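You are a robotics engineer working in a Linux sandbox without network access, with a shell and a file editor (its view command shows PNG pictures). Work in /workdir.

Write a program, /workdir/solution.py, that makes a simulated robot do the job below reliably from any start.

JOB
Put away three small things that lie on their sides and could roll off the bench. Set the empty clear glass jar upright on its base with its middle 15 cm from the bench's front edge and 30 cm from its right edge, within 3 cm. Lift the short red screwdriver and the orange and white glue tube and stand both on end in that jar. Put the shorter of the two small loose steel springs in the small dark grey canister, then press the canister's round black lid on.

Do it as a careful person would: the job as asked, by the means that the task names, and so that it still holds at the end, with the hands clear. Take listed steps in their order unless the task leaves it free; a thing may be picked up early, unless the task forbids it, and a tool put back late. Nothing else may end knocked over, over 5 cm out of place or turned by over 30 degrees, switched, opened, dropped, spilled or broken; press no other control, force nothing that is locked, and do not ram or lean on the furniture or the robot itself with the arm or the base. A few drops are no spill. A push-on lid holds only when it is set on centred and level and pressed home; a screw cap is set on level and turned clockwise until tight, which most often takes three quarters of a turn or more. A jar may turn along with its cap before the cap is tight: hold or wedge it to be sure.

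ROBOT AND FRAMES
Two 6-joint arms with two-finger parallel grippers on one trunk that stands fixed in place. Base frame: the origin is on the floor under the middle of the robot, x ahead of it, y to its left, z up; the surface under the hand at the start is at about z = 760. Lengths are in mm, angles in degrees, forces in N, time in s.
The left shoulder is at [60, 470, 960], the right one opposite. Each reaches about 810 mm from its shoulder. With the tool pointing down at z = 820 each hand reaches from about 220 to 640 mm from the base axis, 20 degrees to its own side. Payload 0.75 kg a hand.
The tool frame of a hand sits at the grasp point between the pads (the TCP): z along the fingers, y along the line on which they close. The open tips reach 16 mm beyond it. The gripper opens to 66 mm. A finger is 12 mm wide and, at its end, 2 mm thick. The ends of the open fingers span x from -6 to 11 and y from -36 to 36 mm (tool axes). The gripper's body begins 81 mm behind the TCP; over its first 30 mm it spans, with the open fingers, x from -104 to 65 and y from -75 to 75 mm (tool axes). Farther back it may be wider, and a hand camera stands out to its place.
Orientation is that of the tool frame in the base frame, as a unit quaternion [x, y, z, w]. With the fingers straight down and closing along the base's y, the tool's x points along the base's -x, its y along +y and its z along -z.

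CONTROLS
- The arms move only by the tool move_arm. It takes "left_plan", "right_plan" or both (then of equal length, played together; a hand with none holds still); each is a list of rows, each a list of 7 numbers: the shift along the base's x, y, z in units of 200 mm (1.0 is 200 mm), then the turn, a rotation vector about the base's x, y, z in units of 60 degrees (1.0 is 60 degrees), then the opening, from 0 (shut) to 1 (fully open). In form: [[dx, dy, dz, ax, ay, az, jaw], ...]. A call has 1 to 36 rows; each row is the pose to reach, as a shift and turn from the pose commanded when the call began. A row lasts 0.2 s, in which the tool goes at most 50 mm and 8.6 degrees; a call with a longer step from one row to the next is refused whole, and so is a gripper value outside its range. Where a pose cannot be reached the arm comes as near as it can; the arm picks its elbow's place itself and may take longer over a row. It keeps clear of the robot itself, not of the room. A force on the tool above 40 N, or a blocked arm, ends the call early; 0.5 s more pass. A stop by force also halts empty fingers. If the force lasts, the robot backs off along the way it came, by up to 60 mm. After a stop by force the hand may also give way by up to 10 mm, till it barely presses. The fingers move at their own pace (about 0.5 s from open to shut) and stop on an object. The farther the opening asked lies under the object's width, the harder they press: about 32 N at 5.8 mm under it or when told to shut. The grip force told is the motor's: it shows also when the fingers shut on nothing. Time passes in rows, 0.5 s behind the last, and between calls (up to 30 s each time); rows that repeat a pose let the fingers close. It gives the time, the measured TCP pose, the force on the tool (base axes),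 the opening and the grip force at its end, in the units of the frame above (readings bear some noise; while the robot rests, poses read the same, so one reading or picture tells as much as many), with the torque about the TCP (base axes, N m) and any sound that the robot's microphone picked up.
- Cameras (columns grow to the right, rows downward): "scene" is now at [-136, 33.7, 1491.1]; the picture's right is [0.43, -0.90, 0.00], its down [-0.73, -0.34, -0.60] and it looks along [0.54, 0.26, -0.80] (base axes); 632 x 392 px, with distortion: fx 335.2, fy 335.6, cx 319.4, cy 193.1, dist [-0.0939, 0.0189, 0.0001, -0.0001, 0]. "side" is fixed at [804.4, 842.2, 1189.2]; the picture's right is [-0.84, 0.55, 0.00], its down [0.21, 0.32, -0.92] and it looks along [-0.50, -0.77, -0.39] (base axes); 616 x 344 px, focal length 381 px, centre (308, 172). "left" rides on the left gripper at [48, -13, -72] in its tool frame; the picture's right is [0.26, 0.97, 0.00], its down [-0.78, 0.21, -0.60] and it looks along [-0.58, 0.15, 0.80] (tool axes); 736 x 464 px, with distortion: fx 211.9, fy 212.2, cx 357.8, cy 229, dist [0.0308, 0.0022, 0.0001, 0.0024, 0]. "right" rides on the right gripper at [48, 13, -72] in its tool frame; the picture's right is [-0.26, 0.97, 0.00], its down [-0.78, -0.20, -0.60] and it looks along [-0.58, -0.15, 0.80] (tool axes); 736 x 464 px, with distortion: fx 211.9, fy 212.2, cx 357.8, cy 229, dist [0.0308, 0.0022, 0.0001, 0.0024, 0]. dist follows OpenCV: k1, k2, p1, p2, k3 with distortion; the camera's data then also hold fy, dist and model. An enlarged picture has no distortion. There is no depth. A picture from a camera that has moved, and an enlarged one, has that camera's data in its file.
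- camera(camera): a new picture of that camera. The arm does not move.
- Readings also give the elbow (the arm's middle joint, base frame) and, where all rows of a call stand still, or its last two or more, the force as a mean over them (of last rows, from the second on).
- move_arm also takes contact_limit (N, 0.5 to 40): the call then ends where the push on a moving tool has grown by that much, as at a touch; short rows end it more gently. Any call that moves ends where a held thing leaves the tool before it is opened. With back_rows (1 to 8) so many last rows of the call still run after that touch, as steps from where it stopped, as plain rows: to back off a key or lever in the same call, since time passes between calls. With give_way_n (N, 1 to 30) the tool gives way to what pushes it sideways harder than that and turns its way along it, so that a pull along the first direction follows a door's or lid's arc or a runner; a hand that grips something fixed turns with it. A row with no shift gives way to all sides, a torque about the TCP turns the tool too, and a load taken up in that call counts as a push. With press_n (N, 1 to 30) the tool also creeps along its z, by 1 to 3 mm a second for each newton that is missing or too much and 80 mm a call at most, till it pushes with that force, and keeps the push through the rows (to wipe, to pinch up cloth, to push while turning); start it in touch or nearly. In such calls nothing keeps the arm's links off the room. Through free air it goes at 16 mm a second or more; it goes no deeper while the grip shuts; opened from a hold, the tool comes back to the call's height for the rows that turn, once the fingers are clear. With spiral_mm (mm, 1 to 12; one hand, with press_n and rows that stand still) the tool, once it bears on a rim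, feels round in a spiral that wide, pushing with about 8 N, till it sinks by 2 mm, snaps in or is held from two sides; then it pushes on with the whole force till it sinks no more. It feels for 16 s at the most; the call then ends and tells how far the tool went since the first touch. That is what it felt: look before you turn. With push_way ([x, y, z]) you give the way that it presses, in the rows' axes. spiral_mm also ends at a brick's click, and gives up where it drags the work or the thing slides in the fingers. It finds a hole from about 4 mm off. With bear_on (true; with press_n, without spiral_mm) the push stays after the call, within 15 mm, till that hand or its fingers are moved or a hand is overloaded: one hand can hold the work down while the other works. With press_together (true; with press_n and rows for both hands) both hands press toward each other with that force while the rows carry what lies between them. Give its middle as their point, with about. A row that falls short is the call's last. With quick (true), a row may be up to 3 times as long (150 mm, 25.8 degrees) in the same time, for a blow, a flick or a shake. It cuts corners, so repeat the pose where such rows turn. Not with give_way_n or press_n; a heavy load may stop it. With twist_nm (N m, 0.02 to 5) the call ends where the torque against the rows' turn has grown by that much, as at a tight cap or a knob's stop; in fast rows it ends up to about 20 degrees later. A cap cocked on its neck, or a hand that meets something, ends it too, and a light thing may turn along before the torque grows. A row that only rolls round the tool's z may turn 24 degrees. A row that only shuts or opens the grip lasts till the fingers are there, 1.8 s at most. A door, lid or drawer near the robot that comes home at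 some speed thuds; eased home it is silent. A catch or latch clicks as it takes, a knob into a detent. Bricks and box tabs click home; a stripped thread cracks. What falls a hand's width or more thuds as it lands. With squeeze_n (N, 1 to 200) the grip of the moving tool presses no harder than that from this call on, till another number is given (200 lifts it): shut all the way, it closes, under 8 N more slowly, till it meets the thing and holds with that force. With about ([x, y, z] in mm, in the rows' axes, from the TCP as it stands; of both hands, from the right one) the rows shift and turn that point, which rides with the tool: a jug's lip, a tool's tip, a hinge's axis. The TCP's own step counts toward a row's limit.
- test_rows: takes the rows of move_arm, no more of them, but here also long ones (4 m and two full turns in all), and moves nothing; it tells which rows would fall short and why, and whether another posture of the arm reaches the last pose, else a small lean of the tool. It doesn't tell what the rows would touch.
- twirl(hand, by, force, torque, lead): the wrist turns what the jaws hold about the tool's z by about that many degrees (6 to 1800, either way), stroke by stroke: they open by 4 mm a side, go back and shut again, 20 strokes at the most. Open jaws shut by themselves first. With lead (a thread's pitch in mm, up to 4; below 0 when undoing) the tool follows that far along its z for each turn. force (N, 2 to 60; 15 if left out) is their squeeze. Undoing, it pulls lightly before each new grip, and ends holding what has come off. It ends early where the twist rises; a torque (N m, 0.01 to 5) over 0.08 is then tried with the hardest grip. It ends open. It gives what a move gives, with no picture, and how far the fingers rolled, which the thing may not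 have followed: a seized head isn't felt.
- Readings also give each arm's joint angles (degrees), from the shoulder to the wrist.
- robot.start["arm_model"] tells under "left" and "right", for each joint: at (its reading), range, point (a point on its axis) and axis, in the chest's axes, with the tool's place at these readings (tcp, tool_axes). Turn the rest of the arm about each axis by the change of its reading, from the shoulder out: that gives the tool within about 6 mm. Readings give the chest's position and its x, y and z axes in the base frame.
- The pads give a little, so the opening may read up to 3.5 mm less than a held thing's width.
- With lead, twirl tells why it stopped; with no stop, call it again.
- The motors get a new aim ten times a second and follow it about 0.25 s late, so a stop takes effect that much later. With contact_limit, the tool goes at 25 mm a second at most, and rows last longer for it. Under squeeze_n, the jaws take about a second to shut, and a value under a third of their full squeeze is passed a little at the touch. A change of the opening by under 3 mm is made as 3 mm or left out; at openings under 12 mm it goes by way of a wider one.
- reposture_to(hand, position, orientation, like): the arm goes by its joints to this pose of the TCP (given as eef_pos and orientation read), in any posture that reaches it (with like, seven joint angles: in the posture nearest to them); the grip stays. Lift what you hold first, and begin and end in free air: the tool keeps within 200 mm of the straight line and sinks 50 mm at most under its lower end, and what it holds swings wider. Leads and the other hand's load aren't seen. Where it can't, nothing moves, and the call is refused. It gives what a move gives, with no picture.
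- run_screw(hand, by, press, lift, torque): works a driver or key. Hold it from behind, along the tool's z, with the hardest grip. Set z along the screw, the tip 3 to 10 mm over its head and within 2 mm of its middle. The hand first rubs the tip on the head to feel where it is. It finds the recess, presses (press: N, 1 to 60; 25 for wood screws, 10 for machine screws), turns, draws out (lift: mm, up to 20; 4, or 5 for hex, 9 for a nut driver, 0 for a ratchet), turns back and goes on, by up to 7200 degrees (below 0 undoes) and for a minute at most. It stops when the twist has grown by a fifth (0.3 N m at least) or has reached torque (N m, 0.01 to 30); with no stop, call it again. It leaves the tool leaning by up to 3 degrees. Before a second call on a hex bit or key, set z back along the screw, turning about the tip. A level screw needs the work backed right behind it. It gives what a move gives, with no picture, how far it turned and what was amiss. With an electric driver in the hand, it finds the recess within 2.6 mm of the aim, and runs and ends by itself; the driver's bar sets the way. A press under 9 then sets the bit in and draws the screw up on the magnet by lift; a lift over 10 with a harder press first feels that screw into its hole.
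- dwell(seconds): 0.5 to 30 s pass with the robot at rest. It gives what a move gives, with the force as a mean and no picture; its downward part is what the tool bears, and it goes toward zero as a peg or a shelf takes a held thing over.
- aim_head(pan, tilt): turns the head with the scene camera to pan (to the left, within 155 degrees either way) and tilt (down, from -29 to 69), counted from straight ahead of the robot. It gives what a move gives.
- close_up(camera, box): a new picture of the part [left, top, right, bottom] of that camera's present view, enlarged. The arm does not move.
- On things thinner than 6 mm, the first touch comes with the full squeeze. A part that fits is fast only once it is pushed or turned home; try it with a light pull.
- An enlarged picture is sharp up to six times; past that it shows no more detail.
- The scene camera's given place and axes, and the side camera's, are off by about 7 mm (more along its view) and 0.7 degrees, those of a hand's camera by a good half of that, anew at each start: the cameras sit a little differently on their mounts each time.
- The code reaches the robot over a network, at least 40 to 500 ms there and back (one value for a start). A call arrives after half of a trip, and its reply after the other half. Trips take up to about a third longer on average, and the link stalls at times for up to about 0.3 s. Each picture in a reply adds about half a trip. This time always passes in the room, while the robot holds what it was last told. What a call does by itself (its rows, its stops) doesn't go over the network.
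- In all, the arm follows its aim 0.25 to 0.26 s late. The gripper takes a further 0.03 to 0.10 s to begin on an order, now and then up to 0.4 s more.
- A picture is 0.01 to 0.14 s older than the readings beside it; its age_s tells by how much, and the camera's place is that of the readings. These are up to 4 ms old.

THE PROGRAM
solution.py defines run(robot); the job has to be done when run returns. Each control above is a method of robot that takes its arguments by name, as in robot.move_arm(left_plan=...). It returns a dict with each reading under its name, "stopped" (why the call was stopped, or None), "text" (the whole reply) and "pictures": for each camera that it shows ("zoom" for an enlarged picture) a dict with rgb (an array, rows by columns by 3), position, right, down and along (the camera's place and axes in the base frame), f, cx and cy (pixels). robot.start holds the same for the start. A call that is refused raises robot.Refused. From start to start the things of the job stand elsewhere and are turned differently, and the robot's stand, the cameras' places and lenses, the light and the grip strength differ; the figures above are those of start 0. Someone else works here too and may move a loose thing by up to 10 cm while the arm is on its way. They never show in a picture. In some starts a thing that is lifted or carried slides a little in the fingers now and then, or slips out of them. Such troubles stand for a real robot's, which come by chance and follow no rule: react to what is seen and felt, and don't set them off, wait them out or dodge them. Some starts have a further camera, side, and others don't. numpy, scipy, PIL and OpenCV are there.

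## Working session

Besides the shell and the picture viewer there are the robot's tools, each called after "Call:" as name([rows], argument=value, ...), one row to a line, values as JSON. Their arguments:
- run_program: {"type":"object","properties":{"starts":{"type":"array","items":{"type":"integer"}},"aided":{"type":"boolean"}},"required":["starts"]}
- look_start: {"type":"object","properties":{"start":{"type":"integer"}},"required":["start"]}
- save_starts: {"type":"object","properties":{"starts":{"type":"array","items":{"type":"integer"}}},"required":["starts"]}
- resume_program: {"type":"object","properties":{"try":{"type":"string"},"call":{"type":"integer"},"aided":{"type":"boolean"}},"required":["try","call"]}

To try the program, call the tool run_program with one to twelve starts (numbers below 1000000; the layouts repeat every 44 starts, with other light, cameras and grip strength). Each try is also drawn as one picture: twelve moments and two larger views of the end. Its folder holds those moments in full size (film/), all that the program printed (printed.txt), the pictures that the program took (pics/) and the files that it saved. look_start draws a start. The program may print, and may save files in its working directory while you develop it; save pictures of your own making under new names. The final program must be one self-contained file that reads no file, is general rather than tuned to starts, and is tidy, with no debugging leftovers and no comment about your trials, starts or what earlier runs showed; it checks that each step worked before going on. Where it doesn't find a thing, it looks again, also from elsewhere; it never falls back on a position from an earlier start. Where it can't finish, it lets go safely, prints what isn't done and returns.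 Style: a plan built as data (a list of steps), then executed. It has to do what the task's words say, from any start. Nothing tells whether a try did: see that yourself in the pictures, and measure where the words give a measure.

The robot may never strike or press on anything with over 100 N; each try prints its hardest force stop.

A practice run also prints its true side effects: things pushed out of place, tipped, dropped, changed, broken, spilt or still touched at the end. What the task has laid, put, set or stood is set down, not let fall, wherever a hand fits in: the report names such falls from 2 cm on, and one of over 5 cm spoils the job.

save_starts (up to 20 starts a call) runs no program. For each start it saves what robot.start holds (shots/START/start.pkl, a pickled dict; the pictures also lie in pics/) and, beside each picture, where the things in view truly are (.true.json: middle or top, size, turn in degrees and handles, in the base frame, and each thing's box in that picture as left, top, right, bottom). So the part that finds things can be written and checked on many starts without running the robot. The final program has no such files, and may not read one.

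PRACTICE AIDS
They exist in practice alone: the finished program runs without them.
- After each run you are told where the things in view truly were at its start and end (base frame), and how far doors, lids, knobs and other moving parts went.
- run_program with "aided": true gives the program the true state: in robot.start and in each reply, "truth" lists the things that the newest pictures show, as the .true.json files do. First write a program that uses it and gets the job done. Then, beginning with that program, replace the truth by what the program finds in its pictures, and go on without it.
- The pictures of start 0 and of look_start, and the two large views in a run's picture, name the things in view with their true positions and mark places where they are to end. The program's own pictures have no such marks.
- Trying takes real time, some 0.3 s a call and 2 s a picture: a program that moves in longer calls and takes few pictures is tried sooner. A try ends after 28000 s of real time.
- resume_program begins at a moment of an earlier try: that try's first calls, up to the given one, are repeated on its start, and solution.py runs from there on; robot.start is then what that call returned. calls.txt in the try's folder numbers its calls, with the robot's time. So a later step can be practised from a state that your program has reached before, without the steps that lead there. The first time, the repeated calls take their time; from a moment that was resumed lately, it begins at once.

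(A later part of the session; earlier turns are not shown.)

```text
truly, at the end (base frame, mm): glass jar middle [367.0, 148.0, 792.0], turned -95.0 degrees; workbench end top [300.0, 50.0, 760.0], turned -90.0 degrees; short screwdriver middle [357.0, 158.0, 811.0], turned 113.0 degrees; glue tube middle [375.0, 141.0, 795.0], turned 163.0 degrees; short spring middle [291.0, 99.0, 777.0], turned -151.0 degrees; canister middle [289.0, 93.0, 784.0], turned 72.0 degrees; soldering iron middle [409.0, 345.0, 837.0], turned 28.0 degrees; insulating tape middle [393.0, 458.0, 786.0], turned -90.0 degrees; insulating tape middle [402.0, 445.0, 768.0], turned -90.0 degrees; long-nose pliers handle middle [449.0, 498.0, 766.0], turned to -0.0 degrees (shut 0.0, open 28.0); long-nose pliers middle [468.0, 514.0, 766.0], turned -173.0 degrees; tape scrap middle [447.0, 432.0, 766.0], turned -90.0 degrees; large screwdriver middle [541.0, 598.0, 773.0], turned -65.0 degrees; guitar string middle [351.0, 659.0, 767.0]; sixth tuner key middle [509.0, 600.0, 795.0], turned to -0.0 degrees (shut 0.0, open 360.0); iron stand middle [494.0, 405.0, 807.0], turned -165.0 degrees
truly, parts that move: slip-joint pliers handle turns from 0 (shut) to 28 (open) degrees: 0 at the start, 0 to 0 on the way, 0 at the end; long-nose pliers handle turns from 0 (shut) to 28 (open) degrees: -0 at the start, -0 to -0 on the way, -0 at the end; sixth tuner key turns from 0 (shut) to 360 (open) degrees: -0 at the start, -0 to -0 on the way, -0 at the end; second tuner key turns from 0 (shut) to 360 (open) degrees: -0 at the start, -0 to -0 on the way, -0 at the end; third tuner key turns from 0 (shut) to 360 (open) degrees: -0 at the start, -0 to -0 on the way, -0 at the end; first tuner key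 turns from 0 (shut) to 360 (open) degrees: -0 at the start, -0 to -0 on the way, -0 at the end; fourth tuner key turns from 0 (shut) to 360 (open) degrees: -0 at the start, -0 to -0 on the way, -0 at the end; fifth tuner key turns from 0 (shut) to 360 (open) degrees: -0 at the start, -0 to -0 on the way, -0 at the end

start 176: the program ran to its end; ended at 606 s after 314 calls; force stops 0; side effects: none; picture: runs/032_start176/film.png
truly, at the start (base frame, mm): glass jar middle [390.0, -63.0, 792.0], turned 9.0 degrees; workbench end top [300.0, 0.0, 760.0], turned -90.0 degrees; short screwdriver middle [582.0, 403.0, 770.0], turned -99.0 degrees; glue tube middle [585.0, 439.0, 767.0], turned 23.0 degrees; short spring middle [586.0, 304.0, 764.0], turned -69.0 degrees; canister middle [239.0, -21.0, 784.0], turned 135.0 degrees; soldering iron middle [409.0, 295.0, 837.0], turned 28.0 degrees; canister lid middle [320.0, -110.0, 763.0], turned -90.0 degrees; lid middle [542.0, -59.0, 824.0], turned -155.0 degrees; handle rest middle [289.0, 230.0, 808.0], turned -152.0 degrees; flux jar middle [542.0, -59.0, 794.0], turned -155.0 degrees; slip-joint pliers middle [405.0, 272.0, 768.0], turned -155.0 degrees; slip-joint pliers handle middle [395.0, 246.0, 768.0], turned to 0.0 degrees (shut 0.0, open 28.0); drilling block middle [566.0, 31.0, 802.0], turned -152.0 degrees; insulating tape middle [393.0, 408.0, 786.0], turned -90.0 degrees; cloth tape middle [479.0, 146.0, 784.0], turned -90.0 degrees
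truly, at the end (base frame, mm): glass jar middle [363.0, 97.0, 792.0], turned 19.0 degrees; workbench end top [300.0, 0.0, 760.0], turned -90.0 degrees; short screwdriver middle [355.0, 108.0, 811.0], turned -139.0 degrees; glue tube middle [370.0, 89.0, 795.0], turned 109.0 degrees; short spring middle [237.0, -25.0, 777.0], turned -132.0 degrees; canister middle [237.0, -28.0, 784.0], turned 138.0 degrees; insulating tape middle [393.0, 408.0, 786.0], turned -90.0 degrees; guitar string middle [351.0, 609.0, 767.0]; soldering iron middle [409.0, 295.0, 837.0], turned 28.0 degrees; long-nose pliers middle [468.0, 464.0, 766.0], turned -173.0 degrees; insulating tape middle [402.0, 395.0, 768.0], turned -90.0 degrees; long-nose pliers handle middle [449.0, 448.0, 766.0], turned to -0.0 degrees (shut 0.0, open 28.0); sixth tuner key middle [509.0, 550.0, 795.0], turned to -0.0 degrees (shut 0.0, open 360.0); large screwdriver middle [541.0, 548.0, 773.0], turned -65.0 degrees; guitar string middle [352.0, 677.0, 777.0]; fifth tuner key middle [536.0, 537.0, 795.0], turned to -0.0 degrees (shut 0.0, open 360.0)
truly, parts that move: slip-joint pliers handle turns from 0 (shut) to 28 (open) degrees: 0 at the start, 0 to 0 on the way, 0 at the end; long-nose pliers handle turns from 0 (shut) to 28 (open) degrees: -0 at the start, -0 to -0 on the way, -0 at the end; sixth tuner key turns from 0 (shut) to 360 (open) degrees: -0 at the start, -0 to -0 on the way, -0 at the end; fifth tuner key turns from 0 (shut) to 360 (open) degrees: -0 at the start, -0 to -0 on the way, -0 at the end; fourth tuner key turns from 0 (shut) to 360 (open) degrees: -0 at the start, -0 to -0 on the way, -0 at the end; third tuner key turns from 0 (shut) to 360 (open) degrees: -0 at the start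, -0 to -0 on the way, -0 at the end; second tuner key turns from 0 (shut) to 360 (open) degrees: -0 at the start, -0 to -0 on the way, -0 at the end; first tuner key turns from 0 (shut) to 360 (open) degrees: -0 at the start, -0 to -0 on the way, -0 at the end

start 177: the program ran to its end; ended at 614 s after 344 calls; force stops 0; side effects: none; picture: runs/032_start177/film.png
truly, at the start (base frame, mm): glass jar middle [432.0, -60.0, 792.0], turned 173.0 degrees; workbench end top [300.0, 0.0, 760.0], turned -90.0 degrees; short screwdriver middle [582.0, 403.0, 770.0], turned -99.0 degrees; glue tube middle [585.0, 439.0, 767.0], turned 23.0 degrees; short spring middle [586.0, 305.0, 764.0], turned -69.0 degrees; canister middle [305.0, -37.0, 784.0], turned -97.0 degrees; soldering iron middle [409.0, 295.0, 837.0], turned 28.0 degrees; handle rest middle [289.0, 230.0, 808.0], turned -152.0 degrees; slip-joint pliers middle [405.0, 272.0, 768.0], turned -155.0 degrees; slip-joint pliers handle middle [395.0, 246.0, 768.0], turned to 0.0 degrees (shut 0.0, open 28.0); insulating tape middle [393.0, 408.0, 786.0], turned -90.0 degrees; insulating tape middle [402.0, 395.0, 768.0], turned -90.0 degrees; tape scrap middle [447.0, 382.0, 766.0], turned -90.0 degrees; iron stand middle [494.0, 355.0, 807.0], turned -165.0 degrees; cloth tape middle [479.0, 146.0, 784.0], turned -90.0 degrees; long spring middle [506.0, 217.0, 764.0], turned -55.0 degrees
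truly, at the end (base frame, mm): glass jar middle [364.0, 91.0, 792.0], turned -157.0 degrees; workbench end top [300.0, 0.0, 760.0], turned -90.0 degrees; short screwdriver middle [358.0, 104.0, 811.0], turned -140.0 degrees; glue tube middle [364.0, 85.0, 795.0], turned 149.0 degrees; short spring middle [307.0, -34.0, 777.0], turned -142.0 degrees; canister middle [305.0, -38.0, 784.0], turned -97.0 degrees; insulating tape middle [393.0, 408.0, 786.0], turned -90.0 degrees; soldering iron middle [409.0, 295.0, 837.0], turned 28.0 degrees; guitar string middle [351.0, 609.0, 767.0]; insulating tape middle [402.0, 395.0, 768.0], turned -90.0 degrees; long-nose pliers middle [467.0, 464.0, 766.0], turned -173.0 degrees; long-nose pliers handle middle [449.0, 448.0, 766.0], turned to -0.0 degrees (shut 0.0, open 28.0); sixth tuner key middle [509.0, 551.0, 795.0], turned to -0.0 degrees (shut 0.0, open 360.0); large screwdriver middle [541.0, 548.0, 773.0], turned -65.0 degrees; fifth tuner key middle [536.0, 537.0, 795.0], turned to -0.0 degrees (shut 0.0, open 360.0); guitar string middle [352.0, 677.0, 777.0]
truly, parts that move: slip-joint pliers handle turns from 0 (shut) to 28 (open) degrees: 0 at the start, 0 to 0 on the way, 0 at the end; long-nose pliers handle turns from 0 (shut) to 28 (open) degrees: -0 at the start, -0 to -0 on the way, -0 at the end; sixth tuner key turns from 0 (shut) to 360 (open) degrees: -0 at the start, -0 to -0 on the way, -0 at the end; fifth tuner key turns from 0 (shut) to 360 (open) degrees: -0 at the start, -0 to -0 on the way, -0 at the end; fourth tuner key turns from 0 (shut) to 360 (open) degrees: -0 at the start, -0 to -0 on the way, -0 at the end; third tuner key turns from 0 (shut) to 360 (open) degrees: -0 at the start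, -0 to -0 on the way, -0 at the end; second tuner key turns from 0 (shut) to 360 (open) degrees: -0 at the start, -0 to -0 on the way, -0 at the end; first tuner key turns from 0 (shut) to 360 (open) degrees: -0 at the start, -0 to -0 on the way, -0 at the end

start 178: the program ran to its end; ended at 622 s after 327 calls; force stops 0; side effects: none; picture: runs/032_start178/film.png
truly, at the start (base frame, mm): glass jar middle [463.0, -67.0, 792.0], turned -66.0 degrees; workbench end top [350.0, 0.0, 760.0], turned -90.0 degrees; short screwdriver middle [632.0, 403.0, 770.0], turned -99.0 degrees; glue tube middle [635.0, 439.0, 767.0], turned 23.0 degrees; short spring middle [636.0, 304.0, 764.0], turned -69.0 degrees; canister middle [295.0, -74.0, 784.0], turned 33.0 degrees; canister lid middle [370.0, -110.0, 763.0], turned -90.0 degrees; soldering iron middle [459.0, 295.0, 837.0], turned 28.0 degrees; handle rest middle [339.0, 230.0, 808.0], turned -152.0 degrees; lid middle [592.0, -59.0, 824.0], turned -155.0 degrees; flux jar middle [592.0, -59.0, 794.0], turned -155.0 degrees; slip-joint pliers middle [455.0, 272.0, 768.0], turned -155.0 degrees; slip-joint pliers handle middle [445.0, 246.0, 768.0], turned to 0.0 degrees (shut 0.0, open 28.0); insulating tape middle [443.0, 408.0, 786.0], turned -90.0 degrees; drilling block middle [616.0, 31.0, 802.0], turned -152.0 degrees; insulating tape middle [452.0, 395.0, 768.0], turned -90.0 degrees
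truly, at the end (base frame, mm): glass jar middle [410.0, 100.0, 792.0], turned -55.0 degrees; workbench end top [350.0, 0.0, 760.0], turned -90.0 degrees; short screwdriver middle [403.0, 112.0, 811.0], turned -133.0 degrees; glue tube middle [415.0, 92.0, 795.0], turned 151.0 degrees; short spring middle [296.0, -75.0, 777.0], turned -144.0 degrees; canister middle [294.0, -78.0, 784.0], turned 33.0 degrees; insulating tape middle [443.0, 408.0, 786.0], turned -90.0 degrees; soldering iron middle [460.0, 295.0, 837.0], turned 28.0 degrees; insulating tape middle [452.0, 395.0, 768.0], turned -90.0 degrees; long-nose pliers middle [518.0, 464.0, 766.0], turned -173.0 degrees; guitar string middle [402.0, 677.0, 777.0]; long-nose pliers handle middle [499.0, 448.0, 766.0], turned to -0.0 degrees (shut 0.0, open 28.0); large screwdriver middle [591.0, 548.0, 773.0], turned -65.0 degrees; guitar neck middle [479.0, 660.0, 781.0], turned -33.0 degrees; tape scrap middle [497.0, 382.0, 766.0], turned -90.0 degrees; fifth tuner key middle [586.0, 537.0, 795.0], turned to -0.0 degrees (shut 0.0, open 360.0)
truly, parts that move: slip-joint pliers handle turns from 0 (shut) to 28 (open) degrees: 0 at the start, 0 to 0 on the way, 0 at the end; long-nose pliers handle turns from 0 (shut) to 28 (open) degrees: -0 at the start, -0 to -0 on the way, -0 at the end; sixth tuner key turns from 0 (shut) to 360 (open) degrees: -0 at the start, -0 to -0 on the way, -0 at the end; fifth tuner key turns from 0 (shut) to 360 (open) degrees: -0 at the start, -0 to -0 on the way, -0 at the end; third tuner key turns from 0 (shut) to 360 (open) degrees: -0 at the start, -0 to -0 on the way, -0 at the end; second tuner key turns from 0 (shut) to 360 (open) degrees: -0 at the start, -0 to -0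 on the way, -0 at the end; fourth tuner key turns from 0 (shut) to 360 (open) degrees: -0 at the start, -0 to -0 on the way, -0 at the end; first tuner key turns from 0 (shut) to 360 (open) degrees: -0 at the start, -0 to -0 on the way, -0 at the end

start 179: the program ran to its end; ended at 628 s after 334 calls; force stops 0; side effects: none; picture: runs/032_start179/film.png
truly, at the start (base frame, mm): glass jar middle [424.0, -38.0, 792.0], turned 104.0 degrees; workbench end top [300.0, 0.0, 760.0], turned -90.0 degrees; short screwdriver middle [582.0, 403.0, 770.0], turned -99.0 degrees; glue tube middle [585.0, 439.0, 767.0], turned 23.0 degrees; short spring middle [586.0, 305.0, 764.0], turned -69.0 degrees; canister middle [277.0, 23.0, 784.0], turned 60.0 degrees; soldering iron middle [409.0, 295.0, 837.0], turned 28.0 degrees; canister lid middle [320.0, -110.0, 763.0], turned -90.0 degrees; lid middle [542.0, -59.0, 824.0], turned -155.0 degrees; slip-joint pliers middle [405.0, 272.0, 768.0], turned -155.0 degrees; slip-joint pliers handle middle [395.0, 246.0, 768.0], turned to 0.0 degrees (shut 0.0, open 28.0); flux jar middle [542.0, -59.0, 794.0], turned -155.0 degrees; handle rest middle [289.0, 230.0, 808.0], turned -152.0 degrees; insulating tape middle [393.0, 408.0, 786.0], turned -90.0 degrees; iron stand middle [494.0, 355.0, 807.0], turned -165.0 degrees; insulating tape middle [402.0, 395.0, 768.0], turned -90.0 degrees
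truly, at the end (base frame, mm): glass jar middle [363.0, 104.0, 792.0], turned 116.0 degrees; workbench end top [300.0, 0.0, 760.0], turned -90.0 degrees; short screwdriver middle [354.0, 115.0, 811.0], turned -139.0 degrees; glue tube middle [367.0, 96.0, 795.0], turned 98.0 degrees; short spring middle [274.0, 21.0, 777.0], turned -137.0 degrees; canister middle [271.0, 17.0, 784.0], turned 67.0 degrees; insulating tape middle [393.0, 408.0, 786.0], turned -90.0 degrees; soldering iron middle [410.0, 295.0, 837.0], turned 28.0 degrees; guitar string middle [351.0, 609.0, 767.0]; insulating tape middle [402.0, 395.0, 768.0], turned -90.0 degrees; long-nose pliers middle [467.0, 464.0, 766.0], turned -173.0 degrees; long-nose pliers handle middle [449.0, 448.0, 766.0], turned to -0.0 degrees (shut 0.0, open 28.0); large screwdriver middle [541.0, 549.0, 773.0], turned -65.0 degrees; sixth tuner key middle [509.0, 551.0, 795.0], turned to 0.0 degrees (shut 0.0, open 360.0); guitar string middle [352.0, 677.0, 777.0]; fifth tuner key middle [536.0, 537.0, 795.0], turned to 0.0 degrees (shut 0.0, open 360.0)
truly, parts that move: slip-joint pliers handle turns from 0 (shut) to 28 (open) degrees: 0 at the start, 0 to 0 on the way, 0 at the end; long-nose pliers handle turns from 0 (shut) to 28 (open) degrees: -0 at the start, -0 to -0 on the way, -0 at the end; sixth tuner key turns from 0 (shut) to 360 (open) degrees: -0 at the start, -0 to -0 on the way, 0 at the end; fifth tuner key turns from 0 (shut) to 360 (open) degrees: -0 at the start, -0 to -0 on the way, 0 at the end; fourth tuner key turns from 0 (shut) to 360 (open) degrees: -0 at the start, -0 to -0 on the way, 0 at the end; third tuner key turns from 0 (shut) to 360 (open) degrees: -0 at the start, -0 to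 -0 on the way, -0 at the end; second tuner key turns from 0 (shut) to 360 (open) degrees: -0 at the start, -0 to -0 on the way, 0 at the end; first tuner key turns from 0 (shut) to 360 (open) degrees: -0 at the start, -0 to -0 on the way, 0 at the end

start 180: the program ran to its end; ended at 655 s after 355 calls; force stops 0; side effects: none; picture: runs/032_start180/film.png
truly, at the start (base frame, mm): glass jar middle [497.0, -36.0, 792.0], turned 7.0 degrees; workbench end top [350.0, 0.0, 760.0], turned -90.0 degrees; short screwdriver middle [632.0, 403.0, 770.0], turned -99.0 degrees; glue tube middle [635.0, 439.0, 767.0], turned 23.0 degrees; short spring middle [636.0, 305.0, 764.0], turned -69.0 degrees; canister middle [412.0, -55.0, 784.0], turned 88.0 degrees; canister lid middle [370.0, -110.0, 763.0], turned -90.0 degrees; soldering iron middle [459.0, 295.0, 837.0], turned 28.0 degrees; handle rest middle [339.0, 230.0, 808.0], turned -152.0 degrees; lid middle [592.0, -59.0, 824.0], turned -155.0 degrees; flux jar middle [592.0, -59.0, 794.0], turned -155.0 degrees; slip-joint pliers handle middle [445.0, 246.0, 768.0], turned to 0.0 degrees (shut 0.0, open 28.0); slip-joint pliers middle [455.0, 272.0, 768.0], turned -155.0 degrees; drilling block middle [616.0, 32.0, 802.0], turned -152.0 degrees; cloth tape middle [529.0, 146.0, 784.0], turned -90.0 degrees; insulating tape middle [443.0, 408.0, 786.0], turned -90.0 degrees
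truly, at the end (base frame, mm): glass jar middle [408.0, 110.0, 792.0], turned 14.0 degrees; workbench end top [350.0, 0.0, 760.0], turned -90.0 degrees; short screwdriver middle [397.0, 120.0, 811.0], turned 112.0 degrees; glue tube middle [412.0, 104.0, 795.0], turned 108.0 degrees; short spring middle [412.0, -55.0, 777.0], turned -143.0 degrees; canister middle [412.0, -55.0, 784.0], turned 86.0 degrees; insulating tape middle [443.0, 408.0, 786.0], turned -90.0 degrees; soldering iron middle [460.0, 295.0, 837.0], turned 28.0 degrees; insulating tape middle [452.0, 395.0, 768.0], turned -90.0 degrees; long-nose pliers middle [517.0, 464.0, 766.0], turned -173.0 degrees; guitar string middle [402.0, 677.0, 777.0]; long-nose pliers handle middle [499.0, 448.0, 766.0], turned to -0.0 degrees (shut 0.0, open 28.0); large screwdriver middle [591.0, 548.0, 773.0], turned -65.0 degrees; sixth tuner key middle [559.0, 551.0, 795.0], turned to -0.0 degrees (shut 0.0, open 360.0); guitar neck middle [479.0, 660.0, 781.0], turned -33.0 degrees; tape scrap middle [497.0, 382.0, 766.0], turned -90.0 degrees
truly, parts that move: slip-joint pliers handle turns from 0 (shut) to 28 (open) degrees: 0 at the start, 0 to 0 on the way, 0 at the end; long-nose pliers handle turns from 0 (shut) to 28 (open) degrees: -0 at the start, -0 to -0 on the way, -0 at the end; sixth tuner key turns from 0 (shut) to 360 (open) degrees: -0 at the start, -0 to -0 on the way, -0 at the end; fifth tuner key turns from 0 (shut) to 360 (open) degrees: -0 at the start, -0 to -0 on the way, -0 at the end; third tuner key turns from 0 (shut) to 360 (open) degrees: -0 at the start, -0 to -0 on the way, -0 at the end; second tuner key turns from 0 (shut) to 360 (open) degrees: -0 at the start, -0 to -0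 on the way, -0 at the end; fourth tuner key turns from 0 (shut) to 360 (open) degrees: -0 at the start, -0 to -0 on the way, -0 at the end; first tuner key turns from 0 (shut) to 360 (open) degrees: -0 at the start, -0 to -0 on the way, -0 at the end

start 182: the program ran to its end; ended at 647 s after 349 calls; force stops 0; side effects: none; picture: runs/032_start182/film.png
truly, at the start (base frame, mm): glass jar middle [396.0, -4.0, 792.0], turned 177.0 degrees; workbench end top [300.0, 50.0, 760.0], turned -90.0 degrees; short screwdriver middle [582.0, 453.0, 770.0], turned -99.0 degrees; glue tube middle [585.0, 489.0, 767.0], turned 23.0 degrees; short spring middle [586.0, 354.0, 764.0], turned -69.0 degrees; canister middle [305.0, 45.0, 784.0], turned 119.0 degrees; soldering iron middle [409.0, 345.0, 837.0], turned 28.0 degrees; canister lid middle [320.0, -60.0, 763.0], turned -90.0 degrees; lid middle [542.0, -9.0, 824.0], turned -155.0 degrees; flux jar middle [542.0, -9.0, 794.0], turned -155.0 degrees; insulating tape middle [393.0, 458.0, 786.0], turned -90.0 degrees; handle rest middle [289.0, 280.0, 808.0], turned -152.0 degrees; slip-joint pliers middle [405.0, 322.0, 768.0], turned -155.0 degrees; insulating tape middle [402.0, 445.0, 768.0], turned -90.0 degrees; slip-joint pliers handle middle [395.0, 296.0, 768.0], turned to 0.0 degrees (shut 0.0, open 28.0); drilling block middle [566.0, 81.0, 802.0], turned -152.0 degrees
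truly, at the end (base frame, mm): glass jar middle [363.0, 150.0, 792.0], turned -172.0 degrees; workbench end top [300.0, 50.0, 760.0], turned -90.0 degrees; short screwdriver middle [354.0, 159.0, 811.0], turned 110.0 degrees; glue tube middle [368.0, 142.0, 795.0], turned 144.0 degrees; short spring middle [306.0, 46.0, 777.0], turned -93.0 degrees; canister middle [304.0, 43.0, 784.0], turned 119.0 degrees; soldering iron middle [409.0, 345.0, 837.0], turned 28.0 degrees; insulating tape middle [393.0, 458.0, 786.0], turned -90.0 degrees; insulating tape middle [402.0, 445.0, 768.0], turned -90.0 degrees; long-nose pliers handle middle [449.0, 498.0, 766.0], turned to -0.0 degrees (shut 0.0, open 28.0); long-nose pliers middle [468.0, 514.0, 766.0], turned -173.0 degrees; tape scrap middle [447.0, 432.0, 766.0], turned -90.0 degrees; large screwdriver middle [541.0, 598.0, 773.0], turned -65.0 degrees; guitar string middle [351.0, 659.0, 767.0]; iron stand middle [494.0, 405.0, 807.0], turned -165.0 degrees; slip-joint pliers middle [405.0, 322.0, 768.0], turned -155.0 degrees
truly, parts that move: slip-joint pliers handle turns from 0 (shut) to 28 (open) degrees: 0 at the start, 0 to 0 on the way, 0 at the end; long-nose pliers handle turns from 0 (shut) to 28 (open) degrees: -0 at the start, -0 to -0 on the way, -0 at the end; fifth tuner key turns from 0 (shut) to 360 (open) degrees: -0 at the start, -0 to -0 on the way, -0 at the end; sixth tuner key turns from 0 (shut) to 360 (open) degrees: -0 at the start, -0 to -0 on the way, -0 at the end; second tuner key turns from 0 (shut) to 360 (open) degrees: -0 at the start, -0 to -0 on the way, -0 at the end; third tuner key turns from 0 (shut) to 360 (open) degrees: -0 at the start, -0 to -0 on the way, -0 at the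 end; first tuner key turns from 0 (shut) to 360 (open) degrees: -0 at the start, -0 to -0 on the way, -0 at the end; fourth tuner key turns from 0 (shut) to 360 (open) degrees: -0 at the start, -0 to -0 on the way, -0 at the end

start 196: the program ran to its end; ended at 675 s after 357 calls; force stops 0; side effects: none; picture: runs/032_start196/film.png
truly, at the start (base frame, mm): glass jar middle [468.0, -69.0, 792.0], turned 32.0 degrees; workbench end top [350.0, 0.0, 760.0], turned -90.0 degrees; short screwdriver middle [632.0, 403.0, 770.0], turned -99.0 degrees; glue tube middle [635.0, 439.0, 767.0], turned 23.0 degrees; short spring middle [636.0, 304.0, 764.0], turned -69.0 degrees; canister middle [285.0, 20.0, 784.0], turned 88.0 degrees; soldering iron middle [459.0, 295.0, 837.0], turned 28.0 degrees; canister lid middle [370.0, -110.0, 763.0], turned -90.0 degrees; handle rest middle [339.0, 230.0, 808.0], turned -152.0 degrees; slip-joint pliers middle [455.0, 272.0, 768.0], turned -155.0 degrees; slip-joint pliers handle middle [445.0, 246.0, 768.0], turned to 0.0 degrees (shut 0.0, open 28.0); lid middle [592.0, -59.0, 824.0], turned -155.0 degrees; insulating tape middle [443.0, 408.0, 786.0], turned -90.0 degrees; insulating tape middle [452.0, 395.0, 768.0], turned -90.0 degrees; tape scrap middle [497.0, 382.0, 766.0], turned -90.0 degrees; flux jar middle [592.0, -59.0, 794.0], turned -155.0 degrees
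truly, at the end (base frame, mm): glass jar middle [406.0, 100.0, 792.0], turned 77.0 degrees; workbench end top [350.0, 0.0, 760.0], turned -90.0 degrees; short screwdriver middle [397.0, 111.0, 811.0], turned -142.0 degrees; glue tube middle [413.0, 91.0, 795.0], turned 153.0 degrees; short spring middle [283.0, 18.0, 777.0], turned 95.0 degrees; canister middle [283.0, 20.0, 784.0], turned 89.0 degrees; insulating tape middle [443.0, 408.0, 786.0], turned -90.0 degrees; guitar string middle [401.0, 609.0, 767.0]; soldering iron middle [460.0, 295.0, 837.0], turned 28.0 degrees; insulating tape middle [452.0, 395.0, 768.0], turned -90.0 degrees; long-nose pliers middle [518.0, 464.0, 766.0], turned -173.0 degrees; long-nose pliers handle middle [499.0, 448.0, 766.0], turned to -0.0 degrees (shut 0.0, open 28.0); guitar string middle [402.0, 677.0, 777.0]; large screwdriver middle [591.0, 548.0, 773.0], turned -65.0 degrees; sixth tuner key middle [559.0, 550.0, 795.0], turned to -0.0 degrees (shut 0.0, open 360.0); guitar neck middle [479.0, 660.0, 781.0], turned -33.0 degrees
truly, parts that move: slip-joint pliers handle turns from 0 (shut) to 28 (open) degrees: 0 at the start, 0 to 0 on the way, 0 at the end; long-nose pliers handle turns from 0 (shut) to 28 (open) degrees: -0 at the start, -0 to -0 on the way, -0 at the end; sixth tuner key turns from 0 (shut) to 360 (open) degrees: -0 at the start, -0 to -0 on the way, -0 at the end; fifth tuner key turns from 0 (shut) to 360 (open) degrees: -0 at the start, -0 to -0 on the way, -0 at the end; third tuner key turns from 0 (shut) to 360 (open) degrees: -0 at the start, -0 to -0 on the way, -0 at the end; second tuner key turns from 0 (shut) to 360 (open) degrees: -0 at the start, -0 to -0 on the way, -0 at the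 end; fourth tuner key turns from 0 (shut) to 360 (open) degrees: -0 at the start, -0 to -0 on the way, -0 at the end; first tuner key turns from 0 (shut) to 360 (open) degrees: -0 at the start, -0 to -0 on the way, -0 at the end

start 200: the program ran to its end; ended at 858 s after 416 calls; force stops 0; side effects: none; picture: runs/032_start200/film.png
truly, at the start (base frame, mm): glass jar middle [490.0, -50.0, 792.0], turned -90.0 degrees; workbench end top [350.0, 0.0, 760.0], turned -90.0 degrees; short screwdriver middle [632.0, 403.0, 770.0], turned -99.0 degrees; glue tube middle [635.0, 439.0, 767.0], turned 23.0 degrees; short spring middle [636.0, 305.0, 764.0], turned -69.0 degrees; canister middle [350.0, 121.0, 784.0], turned -13.0 degrees; canister lid middle [370.0, -110.0, 763.0], turned -90.0 degrees; soldering iron middle [459.0, 295.0, 837.0], turned 28.0 degrees; lid middle [592.0, -59.0, 824.0], turned -155.0 degrees; handle rest middle [339.0, 230.0, 808.0], turned -152.0 degrees; flux jar middle [592.0, -59.0, 794.0], turned -155.0 degrees; cloth tape middle [529.0, 146.0, 784.0], turned -90.0 degrees; drilling block middle [616.0, 32.0, 802.0], turned -152.0 degrees; slip-joint pliers middle [455.0, 272.0, 768.0], turned -155.0 degrees; slip-joint pliers handle middle [445.0, 246.0, 768.0], turned to 0.0 degrees (shut 0.0, open 28.0); insulating tape middle [443.0, 408.0, 786.0], turned -90.0 degrees
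truly, at the end (base frame, mm): glass jar middle [418.0, 106.0, 792.0], turned -73.0 degrees; workbench end top [350.0, 0.0, 760.0], turned -90.0 degrees; short screwdriver middle [408.0, 115.0, 811.0], turned 114.0 degrees; glue tube middle [425.0, 98.0, 795.0], turned 153.0 degrees; short spring middle [349.0, 120.0, 777.0], turned 108.0 degrees; canister middle [348.0, 122.0, 784.0], turned -15.0 degrees; insulating tape middle [443.0, 408.0, 786.0], turned -90.0 degrees; guitar string middle [401.0, 609.0, 767.0]; soldering iron middle [459.0, 295.0, 837.0], turned 28.0 degrees; insulating tape middle [452.0, 395.0, 768.0], turned -90.0 degrees; guitar string middle [402.0, 677.0, 777.0]; long-nose pliers middle [517.0, 464.0, 766.0], turned -173.0 degrees; long-nose pliers handle middle [499.0, 448.0, 766.0], turned to -0.0 degrees (shut 0.0, open 28.0); large screwdriver middle [591.0, 548.0, 773.0], turned -65.0 degrees; sixth tuner key middle [559.0, 551.0, 795.0], turned to -0.0 degrees (shut 0.0, open 360.0); guitar neck middle [479.0, 660.0, 781.0], turned -33.0 degrees
truly, parts that move: slip-joint pliers handle turns from 0 (shut) to 28 (open) degrees: 0 at the start, 0 to 0 on the way, 0 at the end; long-nose pliers handle turns from 0 (shut) to 28 (open) degrees: -0 at the start, -0 to -0 on the way, -0 at the end; sixth tuner key turns from 0 (shut) to 360 (open) degrees: -0 at the start, -0 to -0 on the way, -0 at the end; fifth tuner key turns from 0 (shut) to 360 (open) degrees: -0 at the start, -0 to -0 on the way, -0 at the end; third tuner key turns from 0 (shut) to 360 (open) degrees: -0 at the start, -0 to -0 on the way, -0 at the end; second tuner key turns from 0 (shut) to 360 (open) degrees: -0 at the start, -0 to -0 on the way, -0 at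 the end; fourth tuner key turns from 0 (shut) to 360 (open) degrees: -0 at the start, -0 to -0 on the way, -0 at the end; first tuner key turns from 0 (shut) to 360 (open) degrees: -0 at the start, -0 to -0 on the way, -0 at the end
Could not set the jar at its place at this try: the glass jar slipped out of the fingers.
```

```bash
cd /workdir && cmp solution.py final_1.py && echo same && cat chk.py && python3 chk.py 032 "{172:(322,31),173:(242,30),174:(248,-62),175:(289,93),176:(237,-28),177:(305,-38),178:(294,-78),179:(271,17),180:(412,-55),182:(304,43),196:(283,20),200:(348,122)}"; ls runs | tail -14; wc solution.py
```

```text
same
import sys,glob,json,cv2,numpy as np
run=sys.argv[1]; C=eval(sys.argv[2]); rows=[]
for s,(x,y) in C.items():
    hits=[]
    for f in sorted(glob.glob(f'runs/{run}_start{s}/pics/*_zoom.json')):
        j=json.load(open(f)); d=np.array([x,y,809])-j['position']
        if j['position'][2]>1300 or d@j['along']<20: continue
        im=cv2.imread(f[:-4]+'png'); h,w=im.shape[:2]
        u=j['f']*(d@j['right'])/(d@j['along'])+j['cx']; v=j['f']*(d@j['down'])/(d@j['along'])+j['cy']
        if abs(u-w/2)<w*.4 and abs(v-h/2)<h*.5 and j['f']/(d@j['along'])>3: hits.append((int(f.split('/')[-1][:3]),im))
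    # the last one shows the lid; the look into the canister is the last of the second pair
    idx=[k for k in range(1,len(hits)) if hits[k][0]==hits[k-1][0]+1]
    inside=hits[idx[-1]] if idx else hits[-1]
    tiles=[]
    for n,im in (inside,hits[-1]):
        t=cv2.resize(np.uint8(255*(im/255)**0.6),(320,202)); cv2.putText(t,f'{s}:{n}',(4,18),0,0.6,(0,255,255),2); tiles.append(t)
    rows.append(np.hstack(tiles))
rows+=[rows[0]*0]*(len(rows)%2)
cv2.imwrite('v/a.png',np.vstack([np.hstack(rows[k:k+2]) for k in range(0,len(rows),2)]))
030_start171
031_start168
032_start172
032_start173
032_start174
032_start175
032_start176
032_start177
032_start178
032_start179
032_start180
032_start182
032_start196
032_start200
  2119  11979 101188 solution.py
```

View /workdir/v/a.png

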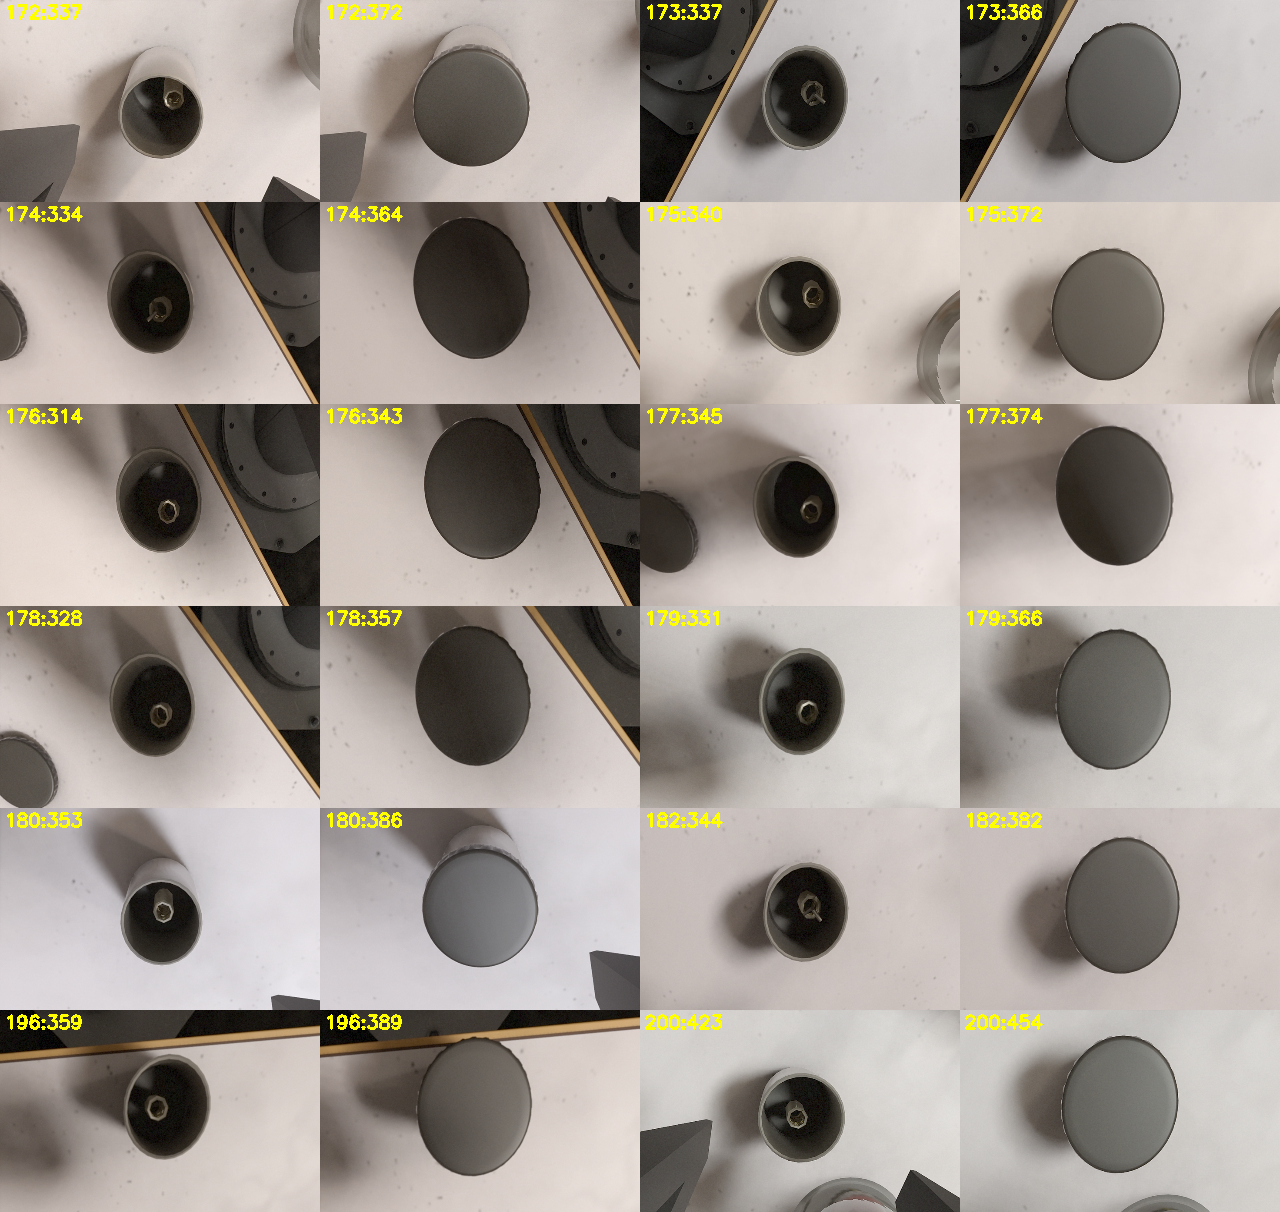

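```bash
cd /workdir && for d in runs/032_start* runs/029_start*; do echo "== $d: $(cat $d/printed.txt | tr '\n' '|' | cut -c1-500)"; done; ls runs/032_start200; grep -nE "open\(|pickle|truth|imwrite|\.save\(|start [0-9]|earlier run|TODO|debug" solution.py | head
```

```text
== runs/032_start172: 
== runs/032_start173: 
== runs/032_start174: 
== runs/032_start175: 
== runs/032_start176: 
== runs/032_start177: 
== runs/032_start178: 
== runs/032_start179: 
== runs/032_start180: 
== runs/032_start182: 
== runs/032_start196: 
== runs/032_start200: Could not set the jar at its place at this try: the glass jar slipped out of the fingers.|
== runs/029_start160: 
== runs/029_start161: 
== runs/029_start162: 
== runs/029_start163: 
== runs/029_start164: 
== runs/029_start165: 
== runs/029_start166: 
== runs/029_start167: 
== runs/029_start168: 
== runs/029_start169: 
== runs/029_start170: 
== runs/029_start171: Could not stand the screwdriver in the jar at this try: the fingers did not get down beside the screwdriver.|
calls.txt
film
film.png
pics
printed.txt
solution.py
```

View /workdir/runs/032_start200/film.png

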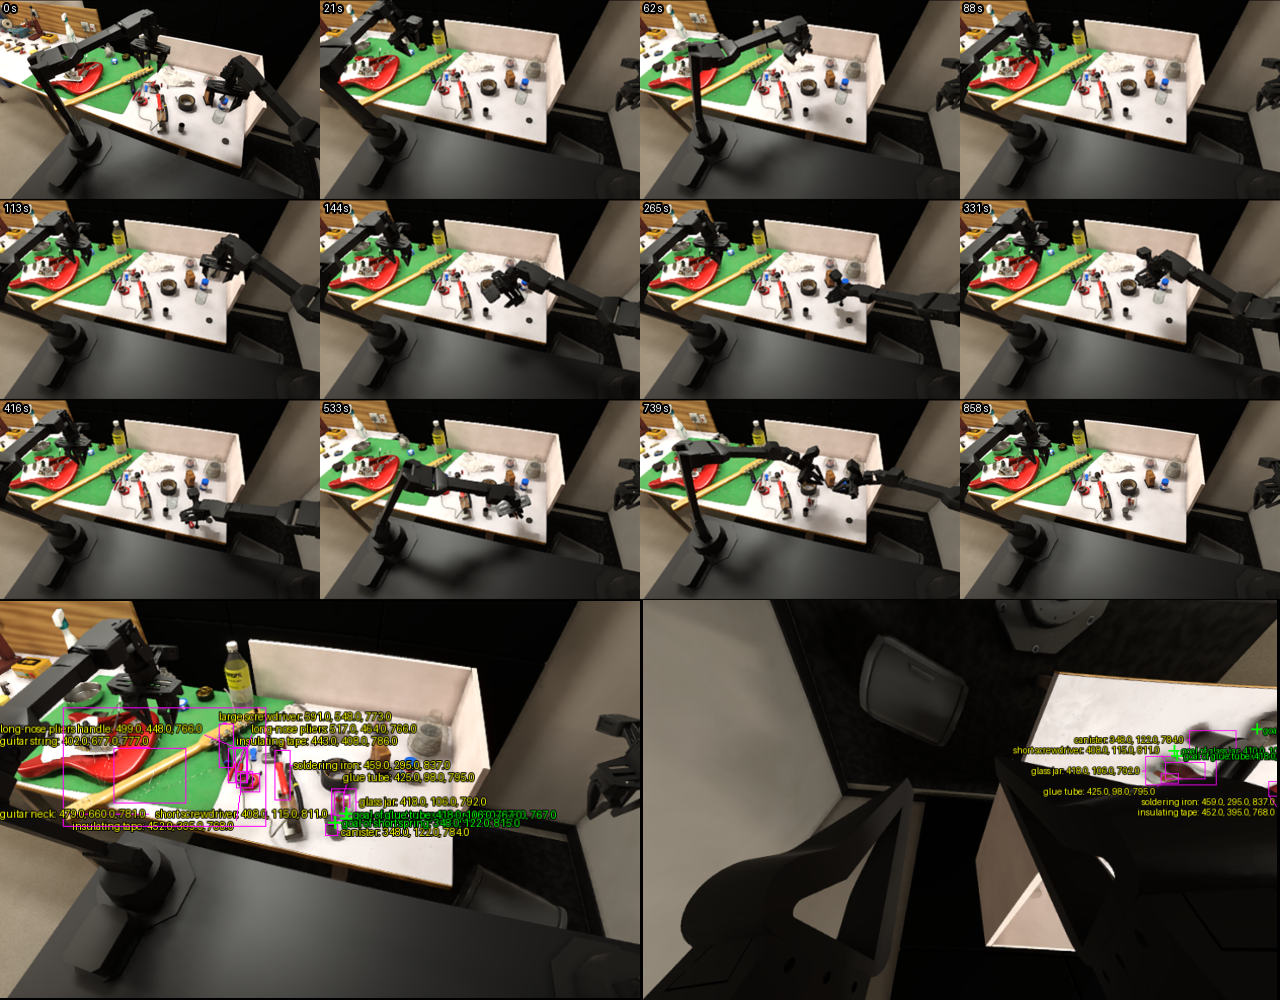

